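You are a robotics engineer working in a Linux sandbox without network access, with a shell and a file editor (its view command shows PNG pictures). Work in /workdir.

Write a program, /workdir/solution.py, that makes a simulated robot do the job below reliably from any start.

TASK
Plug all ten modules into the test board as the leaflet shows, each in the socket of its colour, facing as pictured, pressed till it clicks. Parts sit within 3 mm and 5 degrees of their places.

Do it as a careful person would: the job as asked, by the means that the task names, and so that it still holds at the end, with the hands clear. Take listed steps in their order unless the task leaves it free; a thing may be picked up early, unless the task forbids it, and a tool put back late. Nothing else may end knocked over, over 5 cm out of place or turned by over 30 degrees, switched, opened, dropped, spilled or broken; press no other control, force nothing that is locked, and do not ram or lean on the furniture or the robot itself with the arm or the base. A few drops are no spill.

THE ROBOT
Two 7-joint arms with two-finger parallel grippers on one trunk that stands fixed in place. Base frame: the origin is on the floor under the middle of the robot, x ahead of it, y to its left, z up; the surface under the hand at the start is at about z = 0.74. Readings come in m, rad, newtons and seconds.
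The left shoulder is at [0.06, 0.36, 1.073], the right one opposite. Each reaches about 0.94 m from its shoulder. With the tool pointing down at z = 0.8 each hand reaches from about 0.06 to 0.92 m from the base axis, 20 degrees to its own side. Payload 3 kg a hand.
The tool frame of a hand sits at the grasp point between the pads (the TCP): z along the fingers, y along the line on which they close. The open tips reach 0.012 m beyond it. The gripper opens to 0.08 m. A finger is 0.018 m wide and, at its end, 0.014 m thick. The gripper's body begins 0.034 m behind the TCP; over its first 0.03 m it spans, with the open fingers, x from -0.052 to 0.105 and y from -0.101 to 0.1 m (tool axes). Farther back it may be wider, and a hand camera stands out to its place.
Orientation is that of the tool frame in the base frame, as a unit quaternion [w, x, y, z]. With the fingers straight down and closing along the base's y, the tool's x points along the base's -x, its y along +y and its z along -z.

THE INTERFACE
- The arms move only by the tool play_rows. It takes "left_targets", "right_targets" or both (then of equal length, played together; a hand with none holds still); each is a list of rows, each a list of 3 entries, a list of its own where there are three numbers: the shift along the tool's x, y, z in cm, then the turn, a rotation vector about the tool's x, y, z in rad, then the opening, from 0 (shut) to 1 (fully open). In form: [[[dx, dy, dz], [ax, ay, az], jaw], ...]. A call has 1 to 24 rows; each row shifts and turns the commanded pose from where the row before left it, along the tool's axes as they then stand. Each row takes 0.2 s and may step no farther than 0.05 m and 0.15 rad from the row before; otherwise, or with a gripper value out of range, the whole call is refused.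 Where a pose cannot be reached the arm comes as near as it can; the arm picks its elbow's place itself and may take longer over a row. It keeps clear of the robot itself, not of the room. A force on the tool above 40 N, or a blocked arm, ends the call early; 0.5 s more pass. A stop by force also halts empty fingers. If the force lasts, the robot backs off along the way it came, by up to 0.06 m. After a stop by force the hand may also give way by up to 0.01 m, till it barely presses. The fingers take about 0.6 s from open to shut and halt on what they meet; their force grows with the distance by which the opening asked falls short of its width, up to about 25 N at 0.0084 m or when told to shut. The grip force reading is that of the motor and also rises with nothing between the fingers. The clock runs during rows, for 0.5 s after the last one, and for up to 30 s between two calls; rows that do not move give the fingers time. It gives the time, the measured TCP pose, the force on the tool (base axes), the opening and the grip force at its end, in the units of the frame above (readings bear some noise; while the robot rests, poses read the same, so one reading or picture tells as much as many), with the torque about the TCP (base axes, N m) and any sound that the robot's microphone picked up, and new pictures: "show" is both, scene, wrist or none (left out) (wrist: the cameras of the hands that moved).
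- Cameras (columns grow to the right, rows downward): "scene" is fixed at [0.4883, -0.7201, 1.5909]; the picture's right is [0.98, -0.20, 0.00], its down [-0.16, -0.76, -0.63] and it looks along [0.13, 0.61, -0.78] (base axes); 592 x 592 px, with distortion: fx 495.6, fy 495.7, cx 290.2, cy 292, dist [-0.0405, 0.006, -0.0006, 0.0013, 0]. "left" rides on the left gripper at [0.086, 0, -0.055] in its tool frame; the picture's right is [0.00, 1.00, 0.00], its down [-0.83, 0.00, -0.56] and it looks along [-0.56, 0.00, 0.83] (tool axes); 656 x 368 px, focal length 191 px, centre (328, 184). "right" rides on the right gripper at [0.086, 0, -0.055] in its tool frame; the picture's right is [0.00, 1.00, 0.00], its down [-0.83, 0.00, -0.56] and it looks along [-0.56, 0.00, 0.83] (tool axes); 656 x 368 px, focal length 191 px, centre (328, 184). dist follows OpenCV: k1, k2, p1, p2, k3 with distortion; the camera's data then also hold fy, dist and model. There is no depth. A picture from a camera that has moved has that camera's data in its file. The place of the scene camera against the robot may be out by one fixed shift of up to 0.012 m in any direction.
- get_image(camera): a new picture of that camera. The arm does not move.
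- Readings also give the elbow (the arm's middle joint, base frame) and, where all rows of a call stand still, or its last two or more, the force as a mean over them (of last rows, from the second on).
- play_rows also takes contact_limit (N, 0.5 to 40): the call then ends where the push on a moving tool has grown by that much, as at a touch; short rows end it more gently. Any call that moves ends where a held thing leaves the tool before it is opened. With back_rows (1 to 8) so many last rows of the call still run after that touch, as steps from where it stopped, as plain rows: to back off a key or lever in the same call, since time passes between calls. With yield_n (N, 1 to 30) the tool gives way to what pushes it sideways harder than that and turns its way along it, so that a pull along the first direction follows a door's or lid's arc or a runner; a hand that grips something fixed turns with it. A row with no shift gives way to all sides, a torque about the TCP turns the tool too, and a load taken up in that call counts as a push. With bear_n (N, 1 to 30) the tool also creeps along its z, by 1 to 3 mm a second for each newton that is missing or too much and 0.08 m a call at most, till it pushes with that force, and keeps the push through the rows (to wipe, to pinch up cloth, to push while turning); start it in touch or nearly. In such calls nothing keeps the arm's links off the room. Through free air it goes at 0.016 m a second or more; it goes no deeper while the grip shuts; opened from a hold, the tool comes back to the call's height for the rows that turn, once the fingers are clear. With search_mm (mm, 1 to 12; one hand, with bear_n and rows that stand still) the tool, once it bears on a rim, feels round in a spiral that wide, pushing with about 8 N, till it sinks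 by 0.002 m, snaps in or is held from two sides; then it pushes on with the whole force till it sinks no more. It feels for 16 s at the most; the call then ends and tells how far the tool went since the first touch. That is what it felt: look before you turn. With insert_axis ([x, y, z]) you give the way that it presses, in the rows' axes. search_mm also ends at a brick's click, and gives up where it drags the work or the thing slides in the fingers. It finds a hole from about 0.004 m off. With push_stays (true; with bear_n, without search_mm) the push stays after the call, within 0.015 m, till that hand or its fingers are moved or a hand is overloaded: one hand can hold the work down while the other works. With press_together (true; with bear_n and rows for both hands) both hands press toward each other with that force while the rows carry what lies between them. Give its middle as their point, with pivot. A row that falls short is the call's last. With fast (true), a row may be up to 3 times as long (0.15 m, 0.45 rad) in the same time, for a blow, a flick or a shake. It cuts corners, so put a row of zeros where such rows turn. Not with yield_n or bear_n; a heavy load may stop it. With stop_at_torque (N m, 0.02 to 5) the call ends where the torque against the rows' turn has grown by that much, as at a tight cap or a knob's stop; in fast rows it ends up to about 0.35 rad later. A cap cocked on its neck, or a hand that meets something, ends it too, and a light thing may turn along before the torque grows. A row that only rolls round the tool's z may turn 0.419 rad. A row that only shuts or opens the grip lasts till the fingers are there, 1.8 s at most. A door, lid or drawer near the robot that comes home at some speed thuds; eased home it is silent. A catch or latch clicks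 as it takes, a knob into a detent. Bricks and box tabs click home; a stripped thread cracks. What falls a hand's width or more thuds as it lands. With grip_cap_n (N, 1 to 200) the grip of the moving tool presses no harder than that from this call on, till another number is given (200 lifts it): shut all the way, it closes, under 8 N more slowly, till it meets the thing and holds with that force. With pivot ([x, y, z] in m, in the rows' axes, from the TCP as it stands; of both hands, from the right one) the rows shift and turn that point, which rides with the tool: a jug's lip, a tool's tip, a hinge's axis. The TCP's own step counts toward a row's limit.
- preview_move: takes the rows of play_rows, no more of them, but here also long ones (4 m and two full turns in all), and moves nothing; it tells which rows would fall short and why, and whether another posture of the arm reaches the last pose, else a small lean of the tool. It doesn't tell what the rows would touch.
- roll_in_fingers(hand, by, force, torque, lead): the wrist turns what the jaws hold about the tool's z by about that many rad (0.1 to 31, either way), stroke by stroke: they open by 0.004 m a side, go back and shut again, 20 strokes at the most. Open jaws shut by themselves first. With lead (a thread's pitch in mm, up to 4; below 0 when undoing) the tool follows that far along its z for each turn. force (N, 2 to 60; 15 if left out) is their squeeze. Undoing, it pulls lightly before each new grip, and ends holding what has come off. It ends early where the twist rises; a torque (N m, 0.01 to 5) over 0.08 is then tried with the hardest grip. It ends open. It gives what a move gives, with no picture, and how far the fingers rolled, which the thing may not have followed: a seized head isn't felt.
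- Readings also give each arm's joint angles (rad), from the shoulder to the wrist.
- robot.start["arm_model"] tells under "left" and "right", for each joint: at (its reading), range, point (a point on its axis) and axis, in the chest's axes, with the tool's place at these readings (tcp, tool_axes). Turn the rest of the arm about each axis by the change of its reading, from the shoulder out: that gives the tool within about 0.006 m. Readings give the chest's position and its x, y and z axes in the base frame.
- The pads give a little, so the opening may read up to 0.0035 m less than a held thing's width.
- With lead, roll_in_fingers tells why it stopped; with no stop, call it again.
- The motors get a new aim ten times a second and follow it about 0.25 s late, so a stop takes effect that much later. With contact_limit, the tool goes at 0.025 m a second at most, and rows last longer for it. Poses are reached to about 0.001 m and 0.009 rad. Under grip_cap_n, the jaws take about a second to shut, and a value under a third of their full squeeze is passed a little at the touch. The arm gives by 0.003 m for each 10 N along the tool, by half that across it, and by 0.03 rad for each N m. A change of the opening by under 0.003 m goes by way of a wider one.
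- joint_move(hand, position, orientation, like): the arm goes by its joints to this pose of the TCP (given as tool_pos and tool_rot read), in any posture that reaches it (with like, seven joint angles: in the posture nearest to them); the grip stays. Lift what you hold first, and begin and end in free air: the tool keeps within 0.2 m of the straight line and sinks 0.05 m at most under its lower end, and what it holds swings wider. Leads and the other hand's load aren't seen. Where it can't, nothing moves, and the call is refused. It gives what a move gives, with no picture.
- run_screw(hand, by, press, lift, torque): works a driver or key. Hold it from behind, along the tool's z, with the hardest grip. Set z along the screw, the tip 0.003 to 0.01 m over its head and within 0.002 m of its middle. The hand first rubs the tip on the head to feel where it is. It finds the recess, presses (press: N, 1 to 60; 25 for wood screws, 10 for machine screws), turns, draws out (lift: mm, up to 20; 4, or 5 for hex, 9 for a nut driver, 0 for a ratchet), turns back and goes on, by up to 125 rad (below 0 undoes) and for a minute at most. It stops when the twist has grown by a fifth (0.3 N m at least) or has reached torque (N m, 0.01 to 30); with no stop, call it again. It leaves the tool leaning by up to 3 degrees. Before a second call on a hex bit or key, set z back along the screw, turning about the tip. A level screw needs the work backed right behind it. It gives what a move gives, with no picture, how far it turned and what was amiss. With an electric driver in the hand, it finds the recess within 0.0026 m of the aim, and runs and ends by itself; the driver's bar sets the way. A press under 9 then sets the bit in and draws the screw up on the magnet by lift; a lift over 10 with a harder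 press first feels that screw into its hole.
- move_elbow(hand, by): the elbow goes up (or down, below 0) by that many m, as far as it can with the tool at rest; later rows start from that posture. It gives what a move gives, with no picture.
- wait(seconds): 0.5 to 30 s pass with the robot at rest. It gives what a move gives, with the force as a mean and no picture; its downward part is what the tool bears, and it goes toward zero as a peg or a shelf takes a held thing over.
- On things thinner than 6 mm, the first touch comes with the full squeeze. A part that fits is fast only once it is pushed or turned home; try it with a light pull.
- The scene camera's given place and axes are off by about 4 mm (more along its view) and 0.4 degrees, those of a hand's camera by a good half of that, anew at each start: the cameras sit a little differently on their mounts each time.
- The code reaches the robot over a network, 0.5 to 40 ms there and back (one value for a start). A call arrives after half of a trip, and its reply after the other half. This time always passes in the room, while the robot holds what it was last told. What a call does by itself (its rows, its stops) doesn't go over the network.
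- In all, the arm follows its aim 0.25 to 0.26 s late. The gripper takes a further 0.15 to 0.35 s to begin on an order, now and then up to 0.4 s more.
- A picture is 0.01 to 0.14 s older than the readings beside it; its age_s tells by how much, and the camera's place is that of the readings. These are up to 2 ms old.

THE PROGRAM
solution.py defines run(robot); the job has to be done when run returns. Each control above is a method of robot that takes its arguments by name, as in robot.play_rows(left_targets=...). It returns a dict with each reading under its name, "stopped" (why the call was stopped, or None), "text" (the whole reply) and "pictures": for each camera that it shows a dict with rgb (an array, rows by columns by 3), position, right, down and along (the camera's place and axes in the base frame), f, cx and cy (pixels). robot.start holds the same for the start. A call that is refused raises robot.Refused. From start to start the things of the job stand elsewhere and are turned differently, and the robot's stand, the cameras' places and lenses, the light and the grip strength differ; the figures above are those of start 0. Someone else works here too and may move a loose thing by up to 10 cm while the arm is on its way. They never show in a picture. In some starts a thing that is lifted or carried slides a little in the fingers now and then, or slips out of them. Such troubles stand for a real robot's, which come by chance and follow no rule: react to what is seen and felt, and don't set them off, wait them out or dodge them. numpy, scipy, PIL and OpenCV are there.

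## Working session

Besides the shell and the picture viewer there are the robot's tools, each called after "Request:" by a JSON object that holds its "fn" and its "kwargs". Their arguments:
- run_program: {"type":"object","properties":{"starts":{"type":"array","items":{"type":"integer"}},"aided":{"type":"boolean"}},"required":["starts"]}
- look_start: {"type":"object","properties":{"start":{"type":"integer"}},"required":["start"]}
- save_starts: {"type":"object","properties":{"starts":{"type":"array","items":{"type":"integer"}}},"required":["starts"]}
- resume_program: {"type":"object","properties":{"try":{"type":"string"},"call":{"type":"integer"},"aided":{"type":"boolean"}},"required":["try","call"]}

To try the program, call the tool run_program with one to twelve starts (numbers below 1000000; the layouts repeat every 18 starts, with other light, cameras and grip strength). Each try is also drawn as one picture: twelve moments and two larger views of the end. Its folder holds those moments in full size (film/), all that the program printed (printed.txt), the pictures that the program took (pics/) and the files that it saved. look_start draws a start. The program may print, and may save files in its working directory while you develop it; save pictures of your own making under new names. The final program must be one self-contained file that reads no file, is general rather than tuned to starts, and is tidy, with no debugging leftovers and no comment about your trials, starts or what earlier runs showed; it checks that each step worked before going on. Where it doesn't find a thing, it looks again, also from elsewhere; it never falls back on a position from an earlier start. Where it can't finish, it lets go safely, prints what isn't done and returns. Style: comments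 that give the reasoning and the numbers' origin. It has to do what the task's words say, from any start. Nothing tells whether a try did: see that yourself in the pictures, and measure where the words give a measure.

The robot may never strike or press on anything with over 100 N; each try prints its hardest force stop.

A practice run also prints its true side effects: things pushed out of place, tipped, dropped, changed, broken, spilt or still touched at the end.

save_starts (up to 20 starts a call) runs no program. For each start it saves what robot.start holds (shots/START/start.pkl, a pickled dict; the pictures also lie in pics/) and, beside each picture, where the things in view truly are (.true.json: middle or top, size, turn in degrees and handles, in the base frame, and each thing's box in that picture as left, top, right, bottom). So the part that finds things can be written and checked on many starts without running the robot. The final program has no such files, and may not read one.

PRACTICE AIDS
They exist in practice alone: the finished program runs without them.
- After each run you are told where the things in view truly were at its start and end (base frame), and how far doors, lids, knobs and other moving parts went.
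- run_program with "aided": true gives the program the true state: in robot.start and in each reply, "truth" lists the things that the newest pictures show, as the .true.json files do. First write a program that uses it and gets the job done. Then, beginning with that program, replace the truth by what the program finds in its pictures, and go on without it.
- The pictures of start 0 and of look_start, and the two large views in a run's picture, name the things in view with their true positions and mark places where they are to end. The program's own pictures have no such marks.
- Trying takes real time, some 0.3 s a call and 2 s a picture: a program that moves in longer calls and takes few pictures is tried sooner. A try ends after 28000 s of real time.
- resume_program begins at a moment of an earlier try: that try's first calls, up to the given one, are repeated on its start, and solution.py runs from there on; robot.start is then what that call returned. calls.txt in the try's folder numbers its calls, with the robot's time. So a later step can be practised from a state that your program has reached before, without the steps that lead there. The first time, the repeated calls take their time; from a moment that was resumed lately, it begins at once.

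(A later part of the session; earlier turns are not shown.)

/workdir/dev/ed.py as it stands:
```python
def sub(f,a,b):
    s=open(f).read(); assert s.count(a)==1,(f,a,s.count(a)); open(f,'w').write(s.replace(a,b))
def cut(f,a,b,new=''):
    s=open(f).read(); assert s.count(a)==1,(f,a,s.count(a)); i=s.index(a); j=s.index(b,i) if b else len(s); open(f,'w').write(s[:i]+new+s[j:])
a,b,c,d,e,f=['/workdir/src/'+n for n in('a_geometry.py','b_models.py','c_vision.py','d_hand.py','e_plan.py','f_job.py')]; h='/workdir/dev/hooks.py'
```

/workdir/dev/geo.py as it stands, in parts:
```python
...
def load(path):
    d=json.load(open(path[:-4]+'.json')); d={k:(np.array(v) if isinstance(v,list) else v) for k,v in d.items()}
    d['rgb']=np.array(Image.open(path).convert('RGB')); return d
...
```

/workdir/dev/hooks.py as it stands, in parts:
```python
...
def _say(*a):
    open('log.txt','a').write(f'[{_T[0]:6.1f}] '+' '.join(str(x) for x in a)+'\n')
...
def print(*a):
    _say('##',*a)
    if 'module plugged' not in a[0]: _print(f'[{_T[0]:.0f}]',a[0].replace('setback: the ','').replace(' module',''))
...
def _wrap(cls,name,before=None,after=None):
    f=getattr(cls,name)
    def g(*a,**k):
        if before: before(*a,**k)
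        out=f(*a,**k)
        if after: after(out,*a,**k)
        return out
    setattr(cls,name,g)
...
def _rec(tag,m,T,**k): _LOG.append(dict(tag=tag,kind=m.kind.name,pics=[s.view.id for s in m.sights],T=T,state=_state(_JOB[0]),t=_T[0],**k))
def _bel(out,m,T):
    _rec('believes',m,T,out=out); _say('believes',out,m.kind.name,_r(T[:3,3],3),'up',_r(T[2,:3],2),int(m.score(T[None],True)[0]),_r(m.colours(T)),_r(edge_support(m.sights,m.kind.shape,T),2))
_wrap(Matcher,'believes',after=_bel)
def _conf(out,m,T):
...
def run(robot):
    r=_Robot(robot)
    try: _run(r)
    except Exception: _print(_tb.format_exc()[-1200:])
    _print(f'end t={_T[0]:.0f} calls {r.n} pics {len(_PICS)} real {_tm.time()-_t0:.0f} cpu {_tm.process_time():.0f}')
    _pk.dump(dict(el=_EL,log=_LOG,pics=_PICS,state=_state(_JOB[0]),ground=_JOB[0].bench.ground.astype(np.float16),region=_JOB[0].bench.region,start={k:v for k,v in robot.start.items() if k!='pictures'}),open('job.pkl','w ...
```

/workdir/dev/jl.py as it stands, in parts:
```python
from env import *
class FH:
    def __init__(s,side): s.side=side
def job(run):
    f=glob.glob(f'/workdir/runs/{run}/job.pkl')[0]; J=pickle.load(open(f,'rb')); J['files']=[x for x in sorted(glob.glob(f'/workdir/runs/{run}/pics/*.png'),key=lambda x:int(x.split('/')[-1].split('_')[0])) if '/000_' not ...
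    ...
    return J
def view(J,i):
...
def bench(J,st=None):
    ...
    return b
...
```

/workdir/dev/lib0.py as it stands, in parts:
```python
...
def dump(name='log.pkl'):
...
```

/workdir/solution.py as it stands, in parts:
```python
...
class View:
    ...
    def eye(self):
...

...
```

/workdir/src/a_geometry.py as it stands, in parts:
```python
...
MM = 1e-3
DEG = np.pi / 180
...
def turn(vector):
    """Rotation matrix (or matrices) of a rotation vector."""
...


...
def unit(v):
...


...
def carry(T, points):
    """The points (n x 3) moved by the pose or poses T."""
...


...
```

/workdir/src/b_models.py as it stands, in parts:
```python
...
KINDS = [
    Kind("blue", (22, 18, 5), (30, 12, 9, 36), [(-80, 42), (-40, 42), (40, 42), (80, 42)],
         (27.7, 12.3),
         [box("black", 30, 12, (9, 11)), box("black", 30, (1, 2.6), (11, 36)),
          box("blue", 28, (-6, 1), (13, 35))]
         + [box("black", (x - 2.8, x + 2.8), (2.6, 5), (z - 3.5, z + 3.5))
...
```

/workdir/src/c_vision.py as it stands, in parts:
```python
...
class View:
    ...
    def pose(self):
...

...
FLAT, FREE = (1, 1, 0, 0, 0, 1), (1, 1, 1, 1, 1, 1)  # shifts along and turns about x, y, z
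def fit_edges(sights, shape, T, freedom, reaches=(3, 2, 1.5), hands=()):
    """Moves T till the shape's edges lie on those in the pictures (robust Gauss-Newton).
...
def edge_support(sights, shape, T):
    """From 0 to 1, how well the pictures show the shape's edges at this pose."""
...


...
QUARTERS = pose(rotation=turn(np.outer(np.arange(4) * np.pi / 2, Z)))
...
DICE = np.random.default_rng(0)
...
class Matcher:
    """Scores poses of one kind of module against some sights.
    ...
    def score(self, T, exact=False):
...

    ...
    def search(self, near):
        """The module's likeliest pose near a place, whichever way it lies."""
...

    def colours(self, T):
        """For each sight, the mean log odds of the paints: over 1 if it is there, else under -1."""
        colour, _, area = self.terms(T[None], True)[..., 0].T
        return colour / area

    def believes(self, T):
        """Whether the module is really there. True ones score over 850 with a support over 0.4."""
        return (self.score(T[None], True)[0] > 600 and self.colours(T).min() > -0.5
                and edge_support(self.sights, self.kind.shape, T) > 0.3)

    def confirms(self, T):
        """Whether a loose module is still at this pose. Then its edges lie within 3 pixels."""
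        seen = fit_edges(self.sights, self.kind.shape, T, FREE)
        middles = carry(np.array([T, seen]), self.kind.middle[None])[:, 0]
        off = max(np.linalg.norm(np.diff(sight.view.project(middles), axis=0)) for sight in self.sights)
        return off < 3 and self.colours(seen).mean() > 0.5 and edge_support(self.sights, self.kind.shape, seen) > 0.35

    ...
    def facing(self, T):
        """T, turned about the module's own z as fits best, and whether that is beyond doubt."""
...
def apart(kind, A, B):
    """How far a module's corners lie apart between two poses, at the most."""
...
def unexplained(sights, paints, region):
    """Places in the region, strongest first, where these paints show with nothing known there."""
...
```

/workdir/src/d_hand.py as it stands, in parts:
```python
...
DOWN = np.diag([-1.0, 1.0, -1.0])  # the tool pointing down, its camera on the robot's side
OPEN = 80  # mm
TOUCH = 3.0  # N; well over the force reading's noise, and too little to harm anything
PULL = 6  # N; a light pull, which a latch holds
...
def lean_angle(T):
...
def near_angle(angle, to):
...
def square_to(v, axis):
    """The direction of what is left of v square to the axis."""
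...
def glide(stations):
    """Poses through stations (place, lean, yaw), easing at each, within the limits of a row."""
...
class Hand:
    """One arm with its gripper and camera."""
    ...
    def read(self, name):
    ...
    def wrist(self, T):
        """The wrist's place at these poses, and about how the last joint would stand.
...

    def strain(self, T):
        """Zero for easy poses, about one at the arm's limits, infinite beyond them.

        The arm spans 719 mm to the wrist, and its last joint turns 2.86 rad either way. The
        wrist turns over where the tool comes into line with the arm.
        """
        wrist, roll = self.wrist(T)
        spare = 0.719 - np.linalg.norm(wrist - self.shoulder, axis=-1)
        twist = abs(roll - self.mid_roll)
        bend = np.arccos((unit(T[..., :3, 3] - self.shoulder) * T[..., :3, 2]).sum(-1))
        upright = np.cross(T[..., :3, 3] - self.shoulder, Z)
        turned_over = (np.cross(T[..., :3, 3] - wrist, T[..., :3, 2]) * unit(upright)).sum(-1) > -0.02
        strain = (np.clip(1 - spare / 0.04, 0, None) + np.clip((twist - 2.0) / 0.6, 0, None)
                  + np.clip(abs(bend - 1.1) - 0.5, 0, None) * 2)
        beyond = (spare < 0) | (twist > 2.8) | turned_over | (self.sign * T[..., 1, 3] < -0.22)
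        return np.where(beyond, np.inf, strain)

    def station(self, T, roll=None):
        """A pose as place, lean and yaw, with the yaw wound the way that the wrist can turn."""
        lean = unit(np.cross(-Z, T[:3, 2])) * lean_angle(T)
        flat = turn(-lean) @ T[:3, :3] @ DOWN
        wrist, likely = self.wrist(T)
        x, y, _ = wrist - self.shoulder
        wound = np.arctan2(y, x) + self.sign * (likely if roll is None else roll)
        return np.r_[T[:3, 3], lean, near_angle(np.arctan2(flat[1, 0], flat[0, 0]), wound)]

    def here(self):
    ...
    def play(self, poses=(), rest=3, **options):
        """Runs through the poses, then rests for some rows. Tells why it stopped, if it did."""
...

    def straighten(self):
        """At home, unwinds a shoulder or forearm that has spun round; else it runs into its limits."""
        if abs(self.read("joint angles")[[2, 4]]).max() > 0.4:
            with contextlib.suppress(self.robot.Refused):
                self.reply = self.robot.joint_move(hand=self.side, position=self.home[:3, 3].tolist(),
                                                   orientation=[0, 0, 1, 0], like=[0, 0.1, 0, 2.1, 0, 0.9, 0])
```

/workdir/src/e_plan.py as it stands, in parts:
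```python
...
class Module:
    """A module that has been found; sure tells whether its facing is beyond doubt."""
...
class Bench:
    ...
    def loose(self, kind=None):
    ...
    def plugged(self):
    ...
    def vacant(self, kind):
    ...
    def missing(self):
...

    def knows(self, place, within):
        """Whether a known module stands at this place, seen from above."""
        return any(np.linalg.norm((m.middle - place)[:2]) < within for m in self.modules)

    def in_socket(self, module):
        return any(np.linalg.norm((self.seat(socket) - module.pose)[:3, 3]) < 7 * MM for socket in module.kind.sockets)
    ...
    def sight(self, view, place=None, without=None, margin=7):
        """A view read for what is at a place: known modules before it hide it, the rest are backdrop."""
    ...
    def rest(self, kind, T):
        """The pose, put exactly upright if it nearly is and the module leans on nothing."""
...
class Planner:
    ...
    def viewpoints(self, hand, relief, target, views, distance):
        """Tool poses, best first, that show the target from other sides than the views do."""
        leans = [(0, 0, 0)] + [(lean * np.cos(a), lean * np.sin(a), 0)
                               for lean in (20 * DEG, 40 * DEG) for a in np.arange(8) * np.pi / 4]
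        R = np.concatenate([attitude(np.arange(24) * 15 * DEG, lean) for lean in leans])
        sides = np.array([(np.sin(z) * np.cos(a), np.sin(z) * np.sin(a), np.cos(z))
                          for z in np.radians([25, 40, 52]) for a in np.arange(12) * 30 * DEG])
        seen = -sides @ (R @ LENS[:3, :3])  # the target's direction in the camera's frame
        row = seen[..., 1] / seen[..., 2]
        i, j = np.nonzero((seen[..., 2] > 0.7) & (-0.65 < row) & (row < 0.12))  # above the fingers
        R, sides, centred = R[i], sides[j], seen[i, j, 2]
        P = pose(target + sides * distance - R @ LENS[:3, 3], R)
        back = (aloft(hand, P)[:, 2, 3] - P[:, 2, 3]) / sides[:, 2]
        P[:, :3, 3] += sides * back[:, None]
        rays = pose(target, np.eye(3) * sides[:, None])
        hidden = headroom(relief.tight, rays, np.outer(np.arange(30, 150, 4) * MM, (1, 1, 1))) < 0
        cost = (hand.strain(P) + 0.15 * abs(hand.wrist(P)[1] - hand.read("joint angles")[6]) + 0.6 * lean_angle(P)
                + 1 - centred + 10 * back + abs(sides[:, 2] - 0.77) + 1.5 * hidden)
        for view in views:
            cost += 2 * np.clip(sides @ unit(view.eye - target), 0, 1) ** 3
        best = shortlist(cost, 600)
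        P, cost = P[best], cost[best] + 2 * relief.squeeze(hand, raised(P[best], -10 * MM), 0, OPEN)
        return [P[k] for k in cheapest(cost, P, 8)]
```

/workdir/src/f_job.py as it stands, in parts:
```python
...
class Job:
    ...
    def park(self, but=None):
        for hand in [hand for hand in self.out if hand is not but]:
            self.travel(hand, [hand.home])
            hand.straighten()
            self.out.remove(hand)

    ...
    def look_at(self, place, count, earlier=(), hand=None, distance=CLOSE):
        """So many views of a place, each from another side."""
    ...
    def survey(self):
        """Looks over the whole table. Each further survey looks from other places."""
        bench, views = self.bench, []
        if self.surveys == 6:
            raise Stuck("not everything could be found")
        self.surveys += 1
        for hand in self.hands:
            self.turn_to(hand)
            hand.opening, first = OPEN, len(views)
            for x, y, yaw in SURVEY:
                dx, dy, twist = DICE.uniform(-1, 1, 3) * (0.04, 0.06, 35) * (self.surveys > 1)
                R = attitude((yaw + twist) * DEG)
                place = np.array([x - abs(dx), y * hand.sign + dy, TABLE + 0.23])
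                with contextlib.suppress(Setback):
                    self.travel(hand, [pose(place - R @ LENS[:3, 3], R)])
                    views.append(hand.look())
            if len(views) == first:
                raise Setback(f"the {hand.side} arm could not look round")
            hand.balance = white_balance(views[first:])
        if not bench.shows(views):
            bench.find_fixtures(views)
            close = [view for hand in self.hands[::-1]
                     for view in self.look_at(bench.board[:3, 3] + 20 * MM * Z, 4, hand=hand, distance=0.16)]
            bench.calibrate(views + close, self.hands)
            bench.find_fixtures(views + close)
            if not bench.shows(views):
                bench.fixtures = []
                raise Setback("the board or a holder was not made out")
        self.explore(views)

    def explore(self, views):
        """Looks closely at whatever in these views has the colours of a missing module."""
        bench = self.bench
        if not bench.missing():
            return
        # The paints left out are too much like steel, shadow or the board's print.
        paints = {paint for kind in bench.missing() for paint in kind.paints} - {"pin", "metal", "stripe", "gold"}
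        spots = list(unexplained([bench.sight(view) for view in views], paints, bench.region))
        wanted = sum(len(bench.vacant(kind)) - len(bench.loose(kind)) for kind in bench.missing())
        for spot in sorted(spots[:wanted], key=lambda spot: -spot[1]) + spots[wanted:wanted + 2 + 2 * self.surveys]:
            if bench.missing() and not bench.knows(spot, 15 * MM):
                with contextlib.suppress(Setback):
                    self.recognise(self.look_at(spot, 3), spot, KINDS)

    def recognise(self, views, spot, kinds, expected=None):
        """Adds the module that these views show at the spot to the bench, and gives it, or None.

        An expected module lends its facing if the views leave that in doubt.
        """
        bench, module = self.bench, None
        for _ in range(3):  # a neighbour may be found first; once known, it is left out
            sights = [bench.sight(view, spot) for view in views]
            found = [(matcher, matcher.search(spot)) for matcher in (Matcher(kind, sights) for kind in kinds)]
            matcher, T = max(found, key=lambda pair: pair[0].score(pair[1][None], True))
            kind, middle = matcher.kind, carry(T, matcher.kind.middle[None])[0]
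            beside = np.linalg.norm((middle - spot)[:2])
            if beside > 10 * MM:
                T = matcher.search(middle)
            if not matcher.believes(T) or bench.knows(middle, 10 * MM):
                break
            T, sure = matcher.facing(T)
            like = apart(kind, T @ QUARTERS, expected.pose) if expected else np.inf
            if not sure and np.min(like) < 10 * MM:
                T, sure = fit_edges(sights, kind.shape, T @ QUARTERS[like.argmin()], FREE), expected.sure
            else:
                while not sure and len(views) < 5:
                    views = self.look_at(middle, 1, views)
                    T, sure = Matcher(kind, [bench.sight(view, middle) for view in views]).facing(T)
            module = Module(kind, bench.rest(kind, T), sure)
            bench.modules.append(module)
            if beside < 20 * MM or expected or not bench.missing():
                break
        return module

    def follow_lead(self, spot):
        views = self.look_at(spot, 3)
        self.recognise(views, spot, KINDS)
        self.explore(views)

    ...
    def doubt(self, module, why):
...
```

View /workdir/v.png

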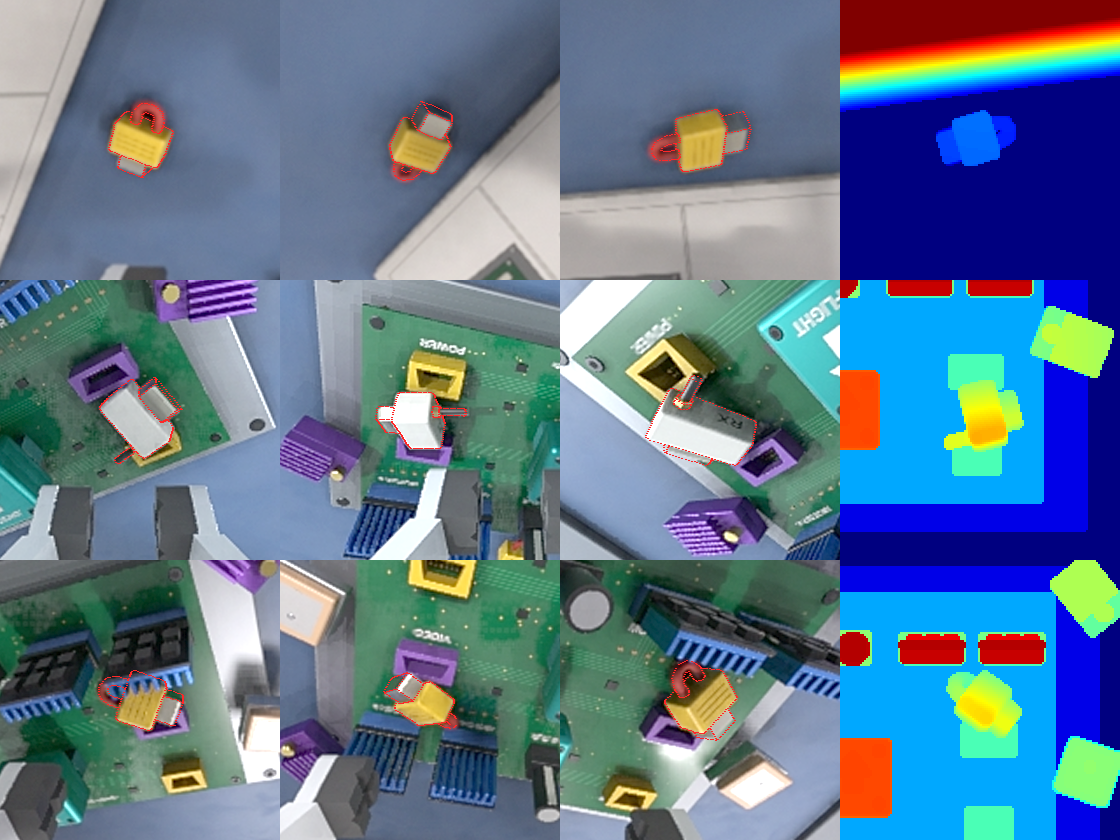

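```bash
cd /workdir; grep -n "finds no way" runs/019_start211/log.txt | head -3; grep -n "finds no way" runs/019_start211/log.txt | wc -l; python - <<'EOF'
import pickle,numpy as np,re
J=pickle.load(open('/workdir/runs/019_start211/job.pkl','rb'))
L=open('/workdir/runs/019_start211/log.txt').read().split('\n')
t=float([l for l in L if 'finds no way' in l][0][1:7])
for e in J['el']:
    if t-75<e[0]<t+5: print(round(e[0],1),e[1][0],e[2],e[3],e[4])
print(J['start']['arm_model']['left'])
for l in L:
    if l and t-75<float(l[1:7])<t+1 and not re.match(r'.{8}   (c\d|pic)',l): print(l[:330])
EOF
```

```text
347:[ 670.7] ## setback: the left arm finds no way
360:[ 673.7] ## setback: the left arm finds no way
377:[ 679.9] ## setback: the left arm finds no way
361
596.1 r [0.1861, -0.3715, 1.376] [-0.504, 0.157, 0.67, 2.278, -0.096, 0.873, -0.963] [0.5536, -0.2757, 0.9319]
600.5 r [0.1783, -0.3903, 1.3752] [-0.546, 0.138, 0.45, 2.107, -0.075, 0.913, -0.059] [0.6199, -0.4203, 0.9988]
608.3 l [0.2751, 0.3056, 1.3075] [-0.037, 0.571, 0.897, 2.396, 0.958, -0.035, -1.857] [0.4189, -0.0336, 0.8246]
609.5 l [0.2751, 0.3056, 1.3075] [-0.037, 0.572, 0.897, 2.396, 0.958, -0.035, -1.857] [0.4187, -0.0334, 0.8246]
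612.7 l [0.3174, 0.311, 1.2637] [-0.061, 0.778, 0.908, 2.353, 0.899, -0.176, -1.929] [0.4203, -0.0329, 0.7786]
614.2 l [0.3222, 0.3117, 1.2651] [-0.066, 0.778, 0.911, 2.356, 0.899, -0.18, -1.929] [0.4198, -0.0317, 0.7785]
615.8 l [0.3207, 0.3097, 1.2621] [-0.054, 0.775, 0.902, 2.351, 0.906, -0.173, -1.918] [0.4195, -0.0329, 0.7777]
617.3 l [0.3232, 0.3088, 1.2599] [-0.065, 0.778, 0.911, 2.354, 0.897, -0.18, -1.927] [0.4193, -0.0326, 0.7787]
619.7 l [0.3329, 0.3117, 1.2375] [-0.065, 0.862, 0.901, 2.332, 0.859, -0.229, -1.943] [0.4196, -0.0326, 0.7575]
621.2 l [0.3354, 0.3118, 1.2418] [-0.052, 0.85, 0.888, 2.328, 0.866, -0.209, -1.937] [0.4197, -0.0326, 0.7575]
623.0 l [0.3263, 0.3114, 1.256] [-0.052, 0.805, 0.892, 2.344, 0.878, -0.183, -1.92] [0.4199, -0.0325, 0.7692]
628.7 l [0.117, 0.1219, 1.288] [1.429, 0.606, -0.25, 2.32, 1.253, -0.567, -2.801] [0.4263, -0.0376, 0.8511]
631.8 l [0.0069, 0.0616, 1.198] [1.913, 0.981, -0.667, 2.14, 1.695, -0.51, -3.348] [0.4286, -0.04, 0.8492]
635.8 l [-0.0098, 0.045, 1.125] [1.948, 1.206, -0.67, 2.053, 1.724, -0.429, -3.215] [0.4294, -0.0415, 0.7833]
637.3 l [-0.0124, 0.0454, 1.1238] [1.963, 1.211, -0.681, 2.068, 1.705, -0.421, -3.196] [0.4288, -0.04, 0.7842]
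638.9 l [-0.0167, 0.0468, 1.126] [1.969, 1.213, -0.682, 2.072, 1.7, -0.414, -3.178] [0.4276, -0.0412, 0.7834]
640.4 l [-0.0075, 0.0456, 1.128] [1.951, 1.201, -0.668, 2.059, 1.721, -0.431, -3.211] [0.4275, -0.0407, 0.7842]
642.3 l [-0.0047, 0.0444, 1.119] [1.932, 1.223, -0.651, 2.037, 1.716, -0.433, -3.201] [0.4287, -0.0409, 0.7718]
643.9 l [-0.0175, 0.0457, 1.1107] [1.963, 1.25, -0.677, 2.032, 1.758, -0.414, -3.222] [0.4283, -0.0409, 0.7729]
645.4 l [-0.0189, 0.0445, 1.1089] [1.981, 1.264, -0.691, 2.044, 1.744, -0.391, -3.185] [0.4287, -0.0398, 0.7713]
647.0 l [-0.0203, 0.0454, 1.111] [1.972, 1.257, -0.684, 2.037, 1.749, -0.401, -3.197] [0.428, -0.0415, 0.7715]
648.5 l [-0.0158, 0.0464, 1.1106] [1.963, 1.253, -0.675, 2.032, 1.752, -0.414, -3.213] [0.4284, -0.0405, 0.7715]
650.0 l [-0.0162, 0.0442, 1.1122] [1.969, 1.25, -0.682, 2.04, 1.744, -0.396, -3.203] [0.4284, -0.0405, 0.7716]
651.6 l [-0.0135, 0.0439, 1.1108] [1.96, 1.258, -0.674, 2.03, 1.749, -0.414, -3.208] [0.4286, -0.0404, 0.7694]
653.1 l [-0.0164, 0.0425, 1.1082] [1.969, 1.26, -0.679, 2.033, 1.744, -0.405, -3.192] [0.428, -0.0414, 0.7693]
654.4 l [-0.0162, 0.0483, 1.1061] [1.969, 1.262, -0.679, 2.035, 1.742, -0.403, -3.189] [0.4283, -0.0411, 0.7691]
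656.1 l [-0.0162, 0.0483, 1.1061] [1.969, 1.262, -0.679, 2.035, 1.742, -0.403, -3.187] [0.4284, -0.041, 0.7691]
658.9 l [-0.0126, 0.051, 1.1418] [1.969, 1.157, -0.695, 2.089, 1.728, -0.426, -3.245] [0.4279, -0.0409, 0.8029]
662.7 l [0.1254, 0.1148, 1.2793] [1.374, 0.639, -0.208, 2.178, 1.569, -0.492, -3.643] [0.4325, -0.0369, 0.8354]
668.4 l [0.2934, 0.251, 1.2713] [0.197, 0.724, 0.813, 1.922, 2.37, -0.489, -3.208] [0.4068, -0.0397, 0.8302]
670.7 l [0.3128, 0.2659, 1.2597] [0.117, 0.791, 0.869, 1.876, 2.47, -0.522, -3.149] [0.4034, -0.0394, 0.8287]
672.5 l [0.3128, 0.2659, 1.2597] [0.117, 0.791, 0.869, 1.876, 2.47, -0.522, -3.149] [0.4035, -0.0394, 0.8288]
673.7 l [0.3128, 0.2659, 1.2597] [0.117, 0.791, 0.869, 1.876, 2.47, -0.522, -3.149] [0.4035, -0.0394, 0.8288]
675.6 l [0.3128, 0.2659, 1.2597] [0.117, 0.791, 0.869, 1.876, 2.47, -0.522, -3.149] [0.4034, -0.0394, 0.8288]
{'at': [0.50702, -0.07034, 0.09058, 2.26666, 0.00785, 0.94492, 0.59254], 'range': [[-2.86234, 2.86234], [-1.72788, 1.72788], [-2.86234, 2.86234], [0.10472, 3.03687], [-2.86234, 2.86234], [-0.57596, 3.12414], [-3.64774, 2.07694]], 'point': [[0.06, 0.36, 0.0], [0.06, 0.36, 0.0], [0.0406, 0.3708, 0.3152], [0.1086, 0.3245, 0.321], [0.4065, 0.1231, 0.1629], [0.4065, 0.1231, 0.1629], [0.4795, 0.074, 0.0559]], 'axis': [[0.0, 0.0, -1.0], [0.4855, 0.8742, 0.0], [0.0615, -0.0341, -0.9975], [0.5623, 0.8269, 0.0064], [-0.6723, 0.4527, 0.5858], [0.5586, 0.8295, 0.0], [-0.0001, 0.0, 1.0]], 'slides': [False, False, False, False, False, False, False], 'tcp': [0.4795, 0.0739, -0.0441], 'tool_axes': [[-1.0, 0.0001, -0.0001], [0.0001, 1.0, 0.0], [0.0001, 0.0, -1.0]]}
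[ 602.1] joint_move None ([0.1783, -0.3903, 1.3752], [-0.546, 0.138, 0.45, 2.107, -0.075, 0.913, -0.059]) [-0.094, 0.124, -0.012, 2.105, 0.003, 0.913, -0.113]
[ 602.1] PICK black left cost 3.7 axis 0 pitch 60 lean 32 [-0.0, -12.0, 30.0] open 29 socket None goal [0.4197, -0.0318, 0.7586]
[ 617.3] confirms True black off [0.7] [0.7] 0.77 TRUE d[0.9, -0.1, -0.1] yaw-0 tilt92/91
[ 623.0] lifted black TRUE d[-0.3, -0.1, -0.3] yaw-0 tilt92/91
[ 623.0] PUT_DOWN
[ 640.4] inhand black TRUE d[1.1, 1.0, 0.3] yaw-2 tilt0/1
[ 640.4] brought [0.44, -0.04, 0.74] up [-0.0, -0.0, 1.0] tcp goal [0.428, -0.04, 0.77] lean 60
[ 658.9]   preview: left hand would fall short: row 11, 12, 14, 15, 16, 18, 19 (row 11: joint 6, 7 at its end (1 is at the shoulder); short by 0.003 m and 0.105 rad; another posture of the arm reaches the last pose)
[ 658.9]   preview: left hand would fall short: row 10, 11, 12, 14, 15, 16 (row 10: joint 6, 7 at its end (1 is at the shoulder); short by 0.005 m and 0.105 rad; another posture of the arm reaches the last pose)
[ 658.9]   preview: left hand would fall short: row 12, 13, 15, 16, 18, 20 (row 12: joint 6, 7 at its end (1 is at the shoulder); short by 0.003 m and 0.105 rad; another posture of the arm reaches the last pose)
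[ 658.9]   preview: left hand would fall short: row 12, 14, 15, 16, 18, 19 (row 12: joint 6, 7 at its end (1 is at the shoulder); short by 0.002 m and 0.105 rad; another posture of the arm reaches the last pose)
[ 658.9]   preview: left hand would fall short: row 12, 14, 15, 16, 17, 18, 20 (row 12: joint 6, 7 at its end (1 is at the shoulder); short by 0.003 m and 0.105 rad; another posture of the arm reaches the last pose)
[ 658.9]   preview: left hand would fall short: row 12, 13, 14, 15, 16, 17, 18, 19 (row 12: joint 6, 7 at its end (1 is at the shoulder); short by 0.003 m and 0.052 rad; another posture of the arm reaches the last pose)
[ 662.7]   preview: left hand would fall short: row 5, 6, 8, 9 (row 5: joint 7 at its end (1 is at the shoulder); short by 0.003 m and 0.052 rad; another posture of the arm reaches the last pose)
[ 662.7]   preview: left hand would fall short: row 4, 6, 7, 9 (row 4: joint 7 at its end (1 is at the shoulder); short by 0.004 m and 0.035 rad; another posture of the arm reaches the last pose)
[ 670.7]   preview: left hand would fall short: row 6, 7, 8, 9, 10, 11, 12, 13, 14, 15, 16, 17, 18, 19, 20, 21, 22, 23, 24 (row 6: joint 6, 7 at its end (1 is at the shoulder); short by 0.003 m and 0.087 rad; another posture of the arm reaches the last pose)
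[ 670.7]   preview: left hand would fall short: row 8, 9, 10, 11, 12, 13, 14, 15, 16, 17, 18, 19, 20, 21, 22, 23, 24 (row 8: joint 6, 7 at its end (1 is at the shoulder); short by 0.003 m and 0.105 rad; another posture of the arm reaches the last pose)
[ 670.7]   preview: left hand would fall short: row 6, 7, 8, 9, 10, 11, 12, 13, 14, 15, 16, 17, 18, 19, 20, 21, 22, 23, 24 (row 6: joint 6, 7 at its end (1 is at the shoulder); short by 0.003 m and 0.07 rad; another posture of the arm reaches the last pose)
[ 670.7]   preview: left hand would fall short: row 7, 8, 9, 10, 11, 12, 13, 14, 15, 16, 17, 18, 19, 20, 21, 22, 23, 24 (row 7: joint 6, 7 at its end (1 is at the shoulder); short by 0.005 m and 0.105 rad; another posture of the arm reaches the last pose)
[ 670.7]   preview: left hand would fall short: row 6, 7, 8, 9, 10, 11, 12, 13, 14, 15, 16, 17, 18, 19, 20, 21, 22, 23, 24 (row 6: joint 6, 7 at its end (1 is at the shoulder); short by 0.003 m and 0.07 rad; another posture of the arm reaches the last pose)
[ 670.7]   preview: left hand would fall short: row 8, 9, 10, 11, 12, 13, 14, 15, 16, 17, 18, 19, 20, 21, 22, 23, 24 (row 8: joint 6, 7 at its end (1 is at the shoulder); short by 0.004 m and 0.105 rad; another posture of the arm reaches the last pose)
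[ 670.7]   preview: left hand would fall short: row 7, 8, 9, 10, 11, 12, 13, 14, 15, 16, 17, 18, 19, 20, 21, 22, 23, 24 (row 7: joint 6, 7 at its end (1 is at the shoulder); short by 0.003 m and 0.087 rad; another posture of the arm reaches the last pose)
[ 670.7]   preview: left hand would fall short: row 6, 7, 8, 9, 10, 11, 12, 13, 14, 15, 16, 17, 18, 19, 20, 21, 22, 23, 24 (row 6: joint 6, 7 at its end (1 is at the shoulder); short by 0.004 m and 0.087 rad; another posture of the arm reaches the last pose)
[ 670.7] ## setback: the left arm finds no way
[ 670.7] RECOVER
```

```bash
cd /workdir/dev; cat > tfk.py <<'EOF'
from jl import *
class R: pass
def fk(model,q):
    T=np.eye(4)
    for at,p,a,x in zip(model['at'],model['point'],model['axis'],q):
        Rm=turn(unit(np.array(a))*(x-at)); T=T@pose(np.array(p)-Rm@p,Rm)
    return pose((0,0,1.073))@T@pose(model['tcp'],np.array(model['tool_axes']).T),T
rows=[]
for f in sorted(glob.glob('/workdir/runs/01[5-9]*/job.pkl')):
    J=pickle.load(open(f,'rb'))
    if 'el' not in J: continue
    last=None
    for t,side,el,q,p in J['el']:
        if last is not None and np.abs(np.array(q)-last).max()<0.15: continue
        last=np.array(q); T,_=fk(J['start']['arm_model'][side],q); rows.append((f.split('/')[-2],t,side,np.array(el),np.array(q),T,np.linalg.norm(T[:3,3]-p)))
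    st=J['start']
print(len(rows),np.percentile([r[6] for r in rows],[50,99])); pickle.dump((rows,st),open('/tmp/fk.pkl','wb'))
EOF
python tfk.py; cat > tfk2.py <<'EOF'
from jl import *
rows,st=pickle.load(open('/tmp/fk.pkl','rb'))
class R: start=st
H={s:Hand(R,s) for s in('left','right')}
def model(h,T):
    z=T[...,:3,2]; top=T[...,:3,3]-0.207*z; side0=side=square_to(h.shoulder-top,z)
    for _ in range(2):
        arm=top+0.088*side-h.shoulder; d=np.linalg.norm(arm,axis=-1,keepdims=True)
        g=np.arccos(np.clip((d*d+0.393**2-0.327**2)/(2*d*0.393),-1,1))+0.21
        f=unit(arm)*np.cos(g)-square_to(Z,unit(arm))*np.sin(g)
        if _==0: f0=f
        side=square_to(-f,z)
    x=T[...,:3,0]; roll=near_angle(h.sign*np.arctan2((np.cross(x,side)*z).sum(-1),(x*side).sum(-1)),h.mid_roll)
    return np.arcsin(-(f0*side0).sum(-1)),np.arccos((f*z).sum(-1)),roll,(f0*z).sum(-1)
out=[]
for run,t,s,el,q,T,_ in rows:
    h=H[s]; b0,b,roll,c=model(h,T); w,r0=h.wrist(T)
    out.append((b0,b,q[5],near_angle(roll-q[6],0),near_angle(r0-q[6],0),h.strain(T),q[4],el[1]*h.sign,el[2],lean_angle(T)/DEG,c))
o=np.array(out); o[:,0]=np.arctan2(np.sin(o[:,0]),o[:,10])
for lo,hi in zip([-2,-.4,-.2,0,.1,.2,.3,.4,.6,.9,1.3],[-.4,-.2,0,.1,.2,.3,.4,.6,.9,1.3,3]):
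    a=o[(o[:,0]>=lo)&(o[:,0]<hi)]
    if len(a): print(f'{lo:4}..{hi:4} n={len(a):5}','j6',np.percentile(a[:,2],[0,10,50,90]).round(2),'|j5|',np.percentile(abs(a[:,6]),[50,90,100]).round(2),'rollerr new',np.percentile(abs(a[:,3]),[50,90,100]).round(2),'old',np.percentile(abs(a[:,4]),[50,90,100]).round(2),'strain',np.percentile(a[:,5],[10,50]).round(2),'elbow y',a[:,7].min().round(2),a[:,7].max().round(2),'z',a[:,8].min().round(2),'lean',np.median(a[:,9]).round())
for r,a in zip(rows,o):
    if a[0]<0.05: print(r[0],r[1],r[2][0],a[:3].round(2),r[4],r[3],r[5][:3,3].round(2),a[9].round())
EOF
python tfk2.py 2>&1 | head -70
```

```text
2854 [0.00065595 0.00160126]
-0.4..-0.2 n=    5 j6 [-0.48 -0.45 -0.37 -0.29] |j5| [1.04 1.1  1.13] rollerr new [0.42 0.61 0.66] old [1.09 1.13 1.15] strain [0. 0.] elbow y 0.35 0.42 z 1.23 lean 31.0
-0.2..   0 n=   25 j6 [-0.57 -0.21 -0.09  0.05] |j5| [0.83 1.25 1.59] rollerr new [0.46 1.44 2.7 ] old [0.72 1.25 1.67] strain [0. 0.] elbow y 0.09 0.42 z 1.21 lean 29.0
   0.. 0.1 n=   19 j6 [-0.49 -0.03  0.04  0.24] |j5| [0.43 1.96 2.37] rollerr new [0.47 1.03 2.16] old [0.34 1.6  2.44] strain [0. 0.] elbow y 0.08 0.49 z 1.24 lean 20.0
 0.1.. 0.2 n=   20 j6 [0.09 0.11 0.17 0.21] |j5| [0.29 0.61 1.22] rollerr new [0.34 0.68 0.89] old [0.21 0.46 0.85] strain [0. 0.] elbow y 0.16 0.4 z 1.21 lean 20.0
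 0.2.. 0.3 n=   48 j6 [-0.51  0.21  0.27  0.35] |j5| [0.28 0.82 1.7 ] rollerr new [0.3  0.62 2.81] old [0.21 0.57 1.8 ] strain [0. 0.] elbow y 0.06 0.5 z 1.12 lean 12.0
 0.3.. 0.4 n=   98 j6 [-0.43  0.32  0.38  0.48] |j5| [0.33 0.79 1.95] rollerr new [0.22 0.51 2.81] old [0.22 0.51 1.81] strain [0. 0.] elbow y 0.04 0.48 z 1.1 lean 0.0
 0.4.. 0.6 n=  451 j6 [0.37 0.46 0.56 0.66] |j5| [0.32 0.7  1.52] rollerr new [0.22 0.46 0.98] old [0.21 0.46 0.91] strain [0. 0.] elbow y 0.09 0.54 z 1.13 lean 0.0
 0.6.. 0.9 n= 1156 j6 [0.32 0.62 0.78 0.91] |j5| [0.24 0.66 1.62] rollerr new [0.15 0.37 0.64] old [0.14 0.35 0.88] strain [0. 0.] elbow y 0.04 0.56 z 1.0 lean 0.0
 0.9.. 1.3 n= 1022 j6 [0.84 0.91 1.02 1.15] |j5| [0.3  0.63 0.96] rollerr new [0.15 0.29 0.64] old [0.15 0.29 0.61] strain [0. 0.] elbow y 0.14 0.56 z 1.01 lean 0.0
 1.3..   3 n=   10 j6 [1.36 1.36 1.41 1.53] |j5| [0.5  0.72 0.97] rollerr new [0.12 0.32 0.63] old [0.23 0.51 0.57] strain [0.   0.14] elbow y 0.2 0.38 z 1.14 lean 30.0
018_start199 583.1 l [-0.13  0.29 -0.15] [-0.255  0.553  0.932  2.52   0.689 -0.154 -1.492] [0.2795 0.3475 1.3132] [0.46 0.05 0.82] 29.0
018_start199 586.3 l [-0.2   0.29 -0.25] [-0.218  0.716  0.864  2.487  0.625 -0.251 -1.529] [0.3144 0.3497 1.2755] [0.46 0.05 0.78] 28.0
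018_start200 377.7 r [-0.01  0.28 -0.03] [ 0.351  0.613  0.559  2.234  0.194 -0.03  -0.874] [ 0.2687 -0.237   1.2923] [0.43 0.13 0.82] 28.0
018_start200 387.6 r [-0.09  0.28 -0.13] [ 0.398  0.787  0.501  2.169  0.154 -0.126 -0.901] [ 0.3004 -0.216   1.245 ] [0.43 0.13 0.76] 28.0
018_start203 386.8 r [-0.05  0.36 -0.09] [-0.436  0.757  0.724  2.264 -0.604 -0.093 -0.428] [ 0.3205 -0.4207  1.2604] [ 0.59 -0.09  0.83] 35.0
018_start203 391.9 r [-0.11  0.35 -0.18] [-0.298  0.853  0.574  2.203 -0.606 -0.18  -0.456] [ 0.344  -0.4024  1.23  ] [ 0.59 -0.09  0.77] 35.0
018_start205 529.5 l [-0.02  0.25  0.04] [ 1.716  0.464 -0.784  2.594  0.92   0.037  0.103] [0.0904 0.1615 1.3319] [0.42 0.08 0.82] 20.0
018_start207 635.9 l [-0.14  0.24 -0.14] [ 0.33   0.316  0.346  2.632  0.401 -0.14  -0.552] [0.2133 0.2771 1.3503] [0.45 0.08 0.82] 20.0
018_start207 680.3 l [-0.11  0.24 -0.11] [ 0.061  0.351  0.291  2.583 -0.476 -0.108  0.024] [0.2414 0.3275 1.3413] [0.49 0.13 0.82] 20.0
018_start208 280.2 r [0.   0.23 0.  ] [-0.099  0.457  0.407  2.409 -0.337  0.003 -0.22 ] [ 0.2703 -0.3491  1.3231] [ 0.56 -0.14  0.82] 20.0
018_start208 399.1 r [-0.26  0.18 -0.35] [-0.3    0.67   0.841  2.248  1.126 -0.354 -1.696] [ 0.3031 -0.3692  1.2872] [ 0.6  -0.15  0.83] 31.0
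018_start208 403.4 r [-0.35  0.13 -0.48] [-0.354  0.864  0.874  2.234  0.93  -0.485 -1.628] [ 0.339  -0.3959  1.2395] [ 0.6  -0.15  0.78] 31.0
018_start208 410.9 r [-0.27  0.17 -0.37] [-0.297  0.698  0.829  2.253  1.058 -0.368 -1.648] [ 0.3098 -0.3738  1.2773] [ 0.6  -0.15  0.82] 31.0
018_start208 460.2 r [-0.01  0.32  0.14] [ 0.667  0.785 -0.396  1.833  1.093  0.145 -0.747] [ 0.2991 -0.2106  1.2428] [ 0.75 -0.22  0.82] 29.0
018_start208 469.9 r [-0.1   0.4   0.05] [ 0.55   0.911 -0.244  1.731  1.215  0.051 -0.887] [ 0.3288 -0.2225  1.2054] [ 0.74 -0.22  0.76] 29.0
018_start208 598.9 r [-0.19  0.23 -0.24] [-0.346  0.668  0.846  2.227  1.234 -0.237 -1.801] [ 0.303  -0.3816  1.2855] [ 0.6  -0.16  0.82] 31.0
018_start208 602.0 r [-0.27  0.22 -0.39] [-0.428  0.901  0.925  2.192  1.044 -0.393 -1.777] [ 0.3398 -0.4167  1.2309] [ 0.6  -0.15  0.78] 32.0
018_start208 750.6 l [0.03 0.4  0.12] [ 1.265  0.569 -0.611  2.189 -1.107  0.119  1.885] [0.1725 0.157  1.3024] [ 0.51 -0.02  0.82] 34.0
018_start208 753.9 l [-0.02  0.4  -0.  ] [ 1.372  0.761 -0.719  2.142 -1.054 -0.005  1.957] [0.1624 0.1124 1.2592] [ 0.51 -0.02  0.78] 34.0
018_start208 759.2 l [-0.05  0.39 -0.1 ] [ 1.449  0.873 -0.782  2.154 -0.833 -0.105  1.833] [0.1501 0.0871 1.2307] [ 0.51 -0.02  0.76] 34.0
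018_start208 769.6 l [-0.04  0.53  0.11] [ 1.73   0.583 -1.031  2.293 -1.593  0.113  0.787] [0.0968 0.1427 1.3131] [0.48 0.   0.86] 45.0
018_start208 774.3 l [0.01 0.73 0.17] [ 1.981  0.77  -1.155  2.335 -1.946  0.166 -0.089] [0.0311 0.107  1.2766] [0.45 0.02 0.84] 55.0
019_start211 552.0 r [-0.1   0.4  -0.16] [-0.265  0.716  0.695  2.55  -0.445 -0.162 -0.862] [ 0.3222 -0.3753  1.2705] [ 0.42 -0.04  0.77] 30.0
019_start211 608.3 l [-0.04  0.37 -0.04] [-0.037  0.571  0.897  2.396  0.958 -0.035 -1.857] [0.2751 0.3056 1.3075] [ 0.42 -0.03  0.82] 32.0
019_start211 612.7 l [-0.12  0.36 -0.18] [-0.061  0.778  0.908  2.353  0.899 -0.176 -1.929] [0.3174 0.311  1.2637] [ 0.42 -0.03  0.78] 32.0
019_start211 628.7 l [-0.15  0.5  -0.57] [ 1.429  0.606 -0.25   2.32   1.253 -0.567 -2.801] [0.117  0.1219 1.288 ] [ 0.43 -0.04  0.85] 45.0
019_start211 662.7 l [-0.07  0.46 -0.49] [ 1.374  0.639 -0.208  2.178  1.569 -0.492 -3.643] [0.1254 0.1148 1.2793] [ 0.43 -0.04  0.84] 40.0
019_start211 668.4 l [ 0.05  0.22 -0.49] [ 0.197  0.724  0.813  1.922  2.37  -0.489 -3.208] [0.2934 0.251  1.2713] [ 0.41 -0.04  0.83] 19.0
019_start212 833.9 l [-0.02  0.31  0.  ] [ 0.452  0.431  0.159  2.374 -0.527  0.003  0.326] [0.2381 0.2565 1.3283] [ 0.48 -0.    0.83] 20.0
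019_start213 370.2 r [0.01 0.22 0.  ] [-0.771  0.459  0.363  2.386 -0.232  0.005 -0.232] [ 0.2328 -0.4859  1.3222] [ 0.59 -0.54  0.82] 20.0
019_start215 840.8 l [-0.06  0.24 -0.06] [-0.415  0.375  0.579  2.604 -0.248 -0.063 -0.428] [0.2411 0.3912 1.3439] [0.53 0.22 0.83] 20.0
019_start218 383.2 r [-0.02  0.28 -0.04] [ 0.288  0.642  0.541  2.225 -0.291 -0.037 -0.466] [ 0.2847 -0.2484  1.2863] [0.43 0.13 0.82] 28.0
019_start218 394.7 r [-0.11  0.28 -0.14] [ 0.367  0.808  0.445  2.159 -0.319 -0.141 -0.497] [ 0.3108 -0.2275  1.2361] [0.43 0.13 0.76] 29.0
019_start222 229.9 l [0.   0.22 0.  ] [ 0.574  0.457  0.105  2.34  -0.044  0.    -0.086] [0.2345 0.2375 1.3224] [ 0.5  -0.01  0.82] 20.0
019_start222 555.2 r [0.03 0.29 0.47] [ 0.159  0.557  0.541  2.281 -1.459  0.469 -1.178] [ 0.2777 -0.2788  1.304 ] [ 0.44 -0.    0.78] 20.0
019_start222 803.7 r [-0.02  0.27  0.04] [ 0.518  0.565 -0.335  2.133 -0.918  0.044  1.401] [ 0.2766 -0.2681  1.2982] [ 0.66 -0.2   0.82] 28.0
019_start222 813.2 r [-0.11  0.26 -0.09] [ 0.635  0.738 -0.475  2.07  -0.939 -0.087  1.518] [ 0.2986 -0.2333  1.2546] [ 0.66 -0.2   0.77] 28.0
```

```bash
cd /workdir/dev; python - <<'EOF'
from ed import *
# --- arms
cut(d,'''    def strain(self, T):''','''    def station(self''','''    def strain(self, T):
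        """Zero for easy poses, about one at the arm's limits, infinite beyond them.

        From the arm model: upper arm and forearm are 327 and 393 mm long, the forearm's axis dips
        by 0.21 rad more than its line, and the last joint turns 2.86 rad either way. Where the
        tool comes into line with that axis, the wrist may turn over and wedge itself.
        """
        wrist, roll = self.wrist(T)
        arm, z = wrist - self.shoulder, T[..., :3, 2]
        span = np.linalg.norm(arm, axis=-1)
        cosine = (span ** 2 + 0.393 ** 2 - 0.327 ** 2) / (2 * span * 0.393)
        dip = np.arcsin(-arm[..., 2] / span) + np.arccos(np.minimum(cosine, 1)) + 0.21
        bend = np.arctan2(-z[..., 2], (z * unit(arm * (1, 1, 0))).sum(-1)) - dip
        twist = abs(roll - self.mid_roll)
        strain = (np.clip(1 - (SPAN - span) / 0.04, 0, None) + np.clip((twist - 2.0) / 0.6, 0, None)
                  + np.clip(abs(bend - 0.9) - 0.6, 0, None) * 3)
        beyond = (span > SPAN) | (twist > 2.8) | (bend < -0.4) | (self.sign * T[..., 1, 3] < -0.22)
        return np.where(beyond, np.inf, strain)

''')
sub(d,'''OPEN = 80  # mm
''','''SPAN = 0.719  # from the shoulder to the wrist of an outstretched arm
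OPEN = 80  # mm
''')
sub(e,"spare = 0.719 - np","spare = SPAN - np")
cut(d,'''    def straighten(self):''',None,'''    def straighten(self, beyond):
        """Unwinds a shoulder or forearm that has spun by more than that; else it runs into its limits.

        The tool swings on the way, so it first goes up and back from the leaflet. It ends at home.
        """
        joints = self.read("joint angles")
        if abs(joints[[2, 4]]).max() > beyond or joints[5] < 0:
            start = self.here()
            self.play(glide([start, np.r_[min(start[0], self.home[0, 3]), start[1], self.home[2, 3], start[3:]]]))
            with contextlib.suppress(self.robot.Refused):
                self.reply = self.robot.joint_move(hand=self.side, position=self.home[:3, 3].tolist(),
                                                   orientation=[0, 0, 1, 0], like=[0, 0.1, 0, 2.1, 0, 0.9, 0])
''')
sub(f,"            hand.straighten()\n","            hand.straighten(0.4)\n")
# --- vision
cut(c,'''    def believes(self, T):''','''    def confirms''','''    def merit(self, T):
        """How strongly the sights speak for the module at this pose.

        Glare and shadow can have its colours and print its edges, but neither has both. A true
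        module earns over 260, and over twice as much as any other kind does in its place.
        """
        colours, support = self.colours(T), edge_support(self.sights, self.kind.shape, T)
        plausible = colours.mean() > 0.15 and colours.min() > -0.6 and support > 0.3
        return self.score(T[None], True)[0] * support * plausible

''')
sub(c,'''        return off < 3 and self.colours(seen).mean() > 0.5 and''','''        return off < 3 and self.colours(seen).mean() > 0.2 and''')
sub(e,'''    def knows(self, place, within):
        """Whether a known module stands at this place, seen from above."""
        return any(np.linalg.norm((m.middle - place)[:2]) < within for m in self.modules)

''','''    def knows(self, middle):
        return any(np.linalg.norm(module.middle - middle) < 10 * MM for module in self.modules)

''')
cut(f,'''        spots = list(unexplained(''','''    def follow_lead''','''        spots = list(unexplained([bench.sight(view) for view in views], paints, bench.region))
        wanted = sum(len(bench.vacant(kind)) - len(bench.loose(kind)) for kind in bench.missing())
        known = len(bench.modules)
        for spot in sorted(spots[:wanted], key=lambda spot: -spot[1]) + spots[wanted:wanted + 2 + 2 * self.surveys]:
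            if bench.missing() and all(np.hypot(*(m.middle - spot)[:2]) > 15 * MM for m in bench.modules[known:]):
                with contextlib.suppress(Setback):
                    self.recognise(self.look_at(spot, 3), spot, KINDS)

    def recognise(self, views, spot, kinds, expected=None):
        """Adds the module that these views show at the spot to the bench, and gives it, or None.

        A kind that is not missing needs more evidence. An expected module lends its facing if
        the views leave that in doubt.
        """
        bench, module = self.bench, None
        for _ in range(3):  # a neighbour may be found first; once known, it is left out
            sights, found = [bench.sight(view, spot) for view in views], []
            for kind in kinds:
                matcher = Matcher(kind, sights)
                T = matcher.find(spot)
                found.append((matcher.merit(T) * (1 if kind in bench.missing() else 0.6), matcher, T))
            merit, matcher, T = max(found, key=lambda entry: entry[0])
            kind, middle = matcher.kind, matcher.middle(T)
            if merit < 230 or bench.knows(middle):
                break
            T, sure = matcher.facing(T)
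            like = apart(kind, T @ QUARTERS, expected.pose) if expected else np.inf
            if not sure and np.min(like) < 10 * MM:
                T, sure = fit_edges(sights, kind.shape, T @ QUARTERS[like.argmin()], FREE), expected.sure
            else:
                while not sure and len(views) < 5:
                    views = self.look_at(middle, 1, views)
                    T, sure = Matcher(kind, [bench.sight(view, middle) for view in views]).facing(T)
            module = Module(kind, bench.rest(kind, T), sure)
            bench.modules.append(module)
            if np.hypot(*(middle - spot)[:2]) < 20 * MM or expected or not bench.missing():
                break
        return module

''')
sub(c,'''    def colours(self, T):''','''    def middle(self, T):
        return carry(T, self.kind.middle[None])[0]

    def find(self, near):
        """As search; a likely module found well beside the place is searched for again round there."""
        T = self.search(near)
        if np.hypot(*(self.middle(T) - near)[:2]) > 10 * MM and self.score(T[None])[0] > 300:
            return self.search(self.middle(T))
        return T

    def colours(self, T):''')
sub(c,'''        middles = carry(np.array([T, seen]), self.kind.middle[None])[:, 0]
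''','''        middles = np.array([self.middle(T), self.middle(seen)])
''')
sub(f,'''        self.surveys += 1
''','''        self.surveys += 1
        if self.surveys > 2:  # a module that was mistaken for another hides the one that is missing
            bench.modules = bench.plugged()
''')
sub(e,'''                + 1 - centred + 10 * back + abs(sides[:, 2] - 0.77) + 1.5 * hidden)
''','''                + 1 - centred + 10 * back + abs(sides[:, 2] - 0.77) + 1.5 * hidden
                + 0.1 * DICE.random(len(P)))  # so that looking again does not repeat a mistake
''')
sub(h,'''    _rec('believes',m,T,out=out); _say('believes',out,''','''    if out<100: return
    _rec('believes',m,T,out=out); _say('merit',int(out),''')
sub(h,"_wrap(Matcher,'believes'","_wrap(Matcher,'merit'")
sub(h,'''cpu {_tm.process_time():.0f}')''','''cpu {_tm.process_time():.0f} rss {__import__("resource").getrusage(0).ru_maxrss//1000}')''')
EOF
grep -n "knows\|believes" ../src/*.py
```

```text
../src/e_plan.py:156:    def knows(self, middle):
../src/f_job.py:132:            if merit < 230 or bench.knows(middle):
```

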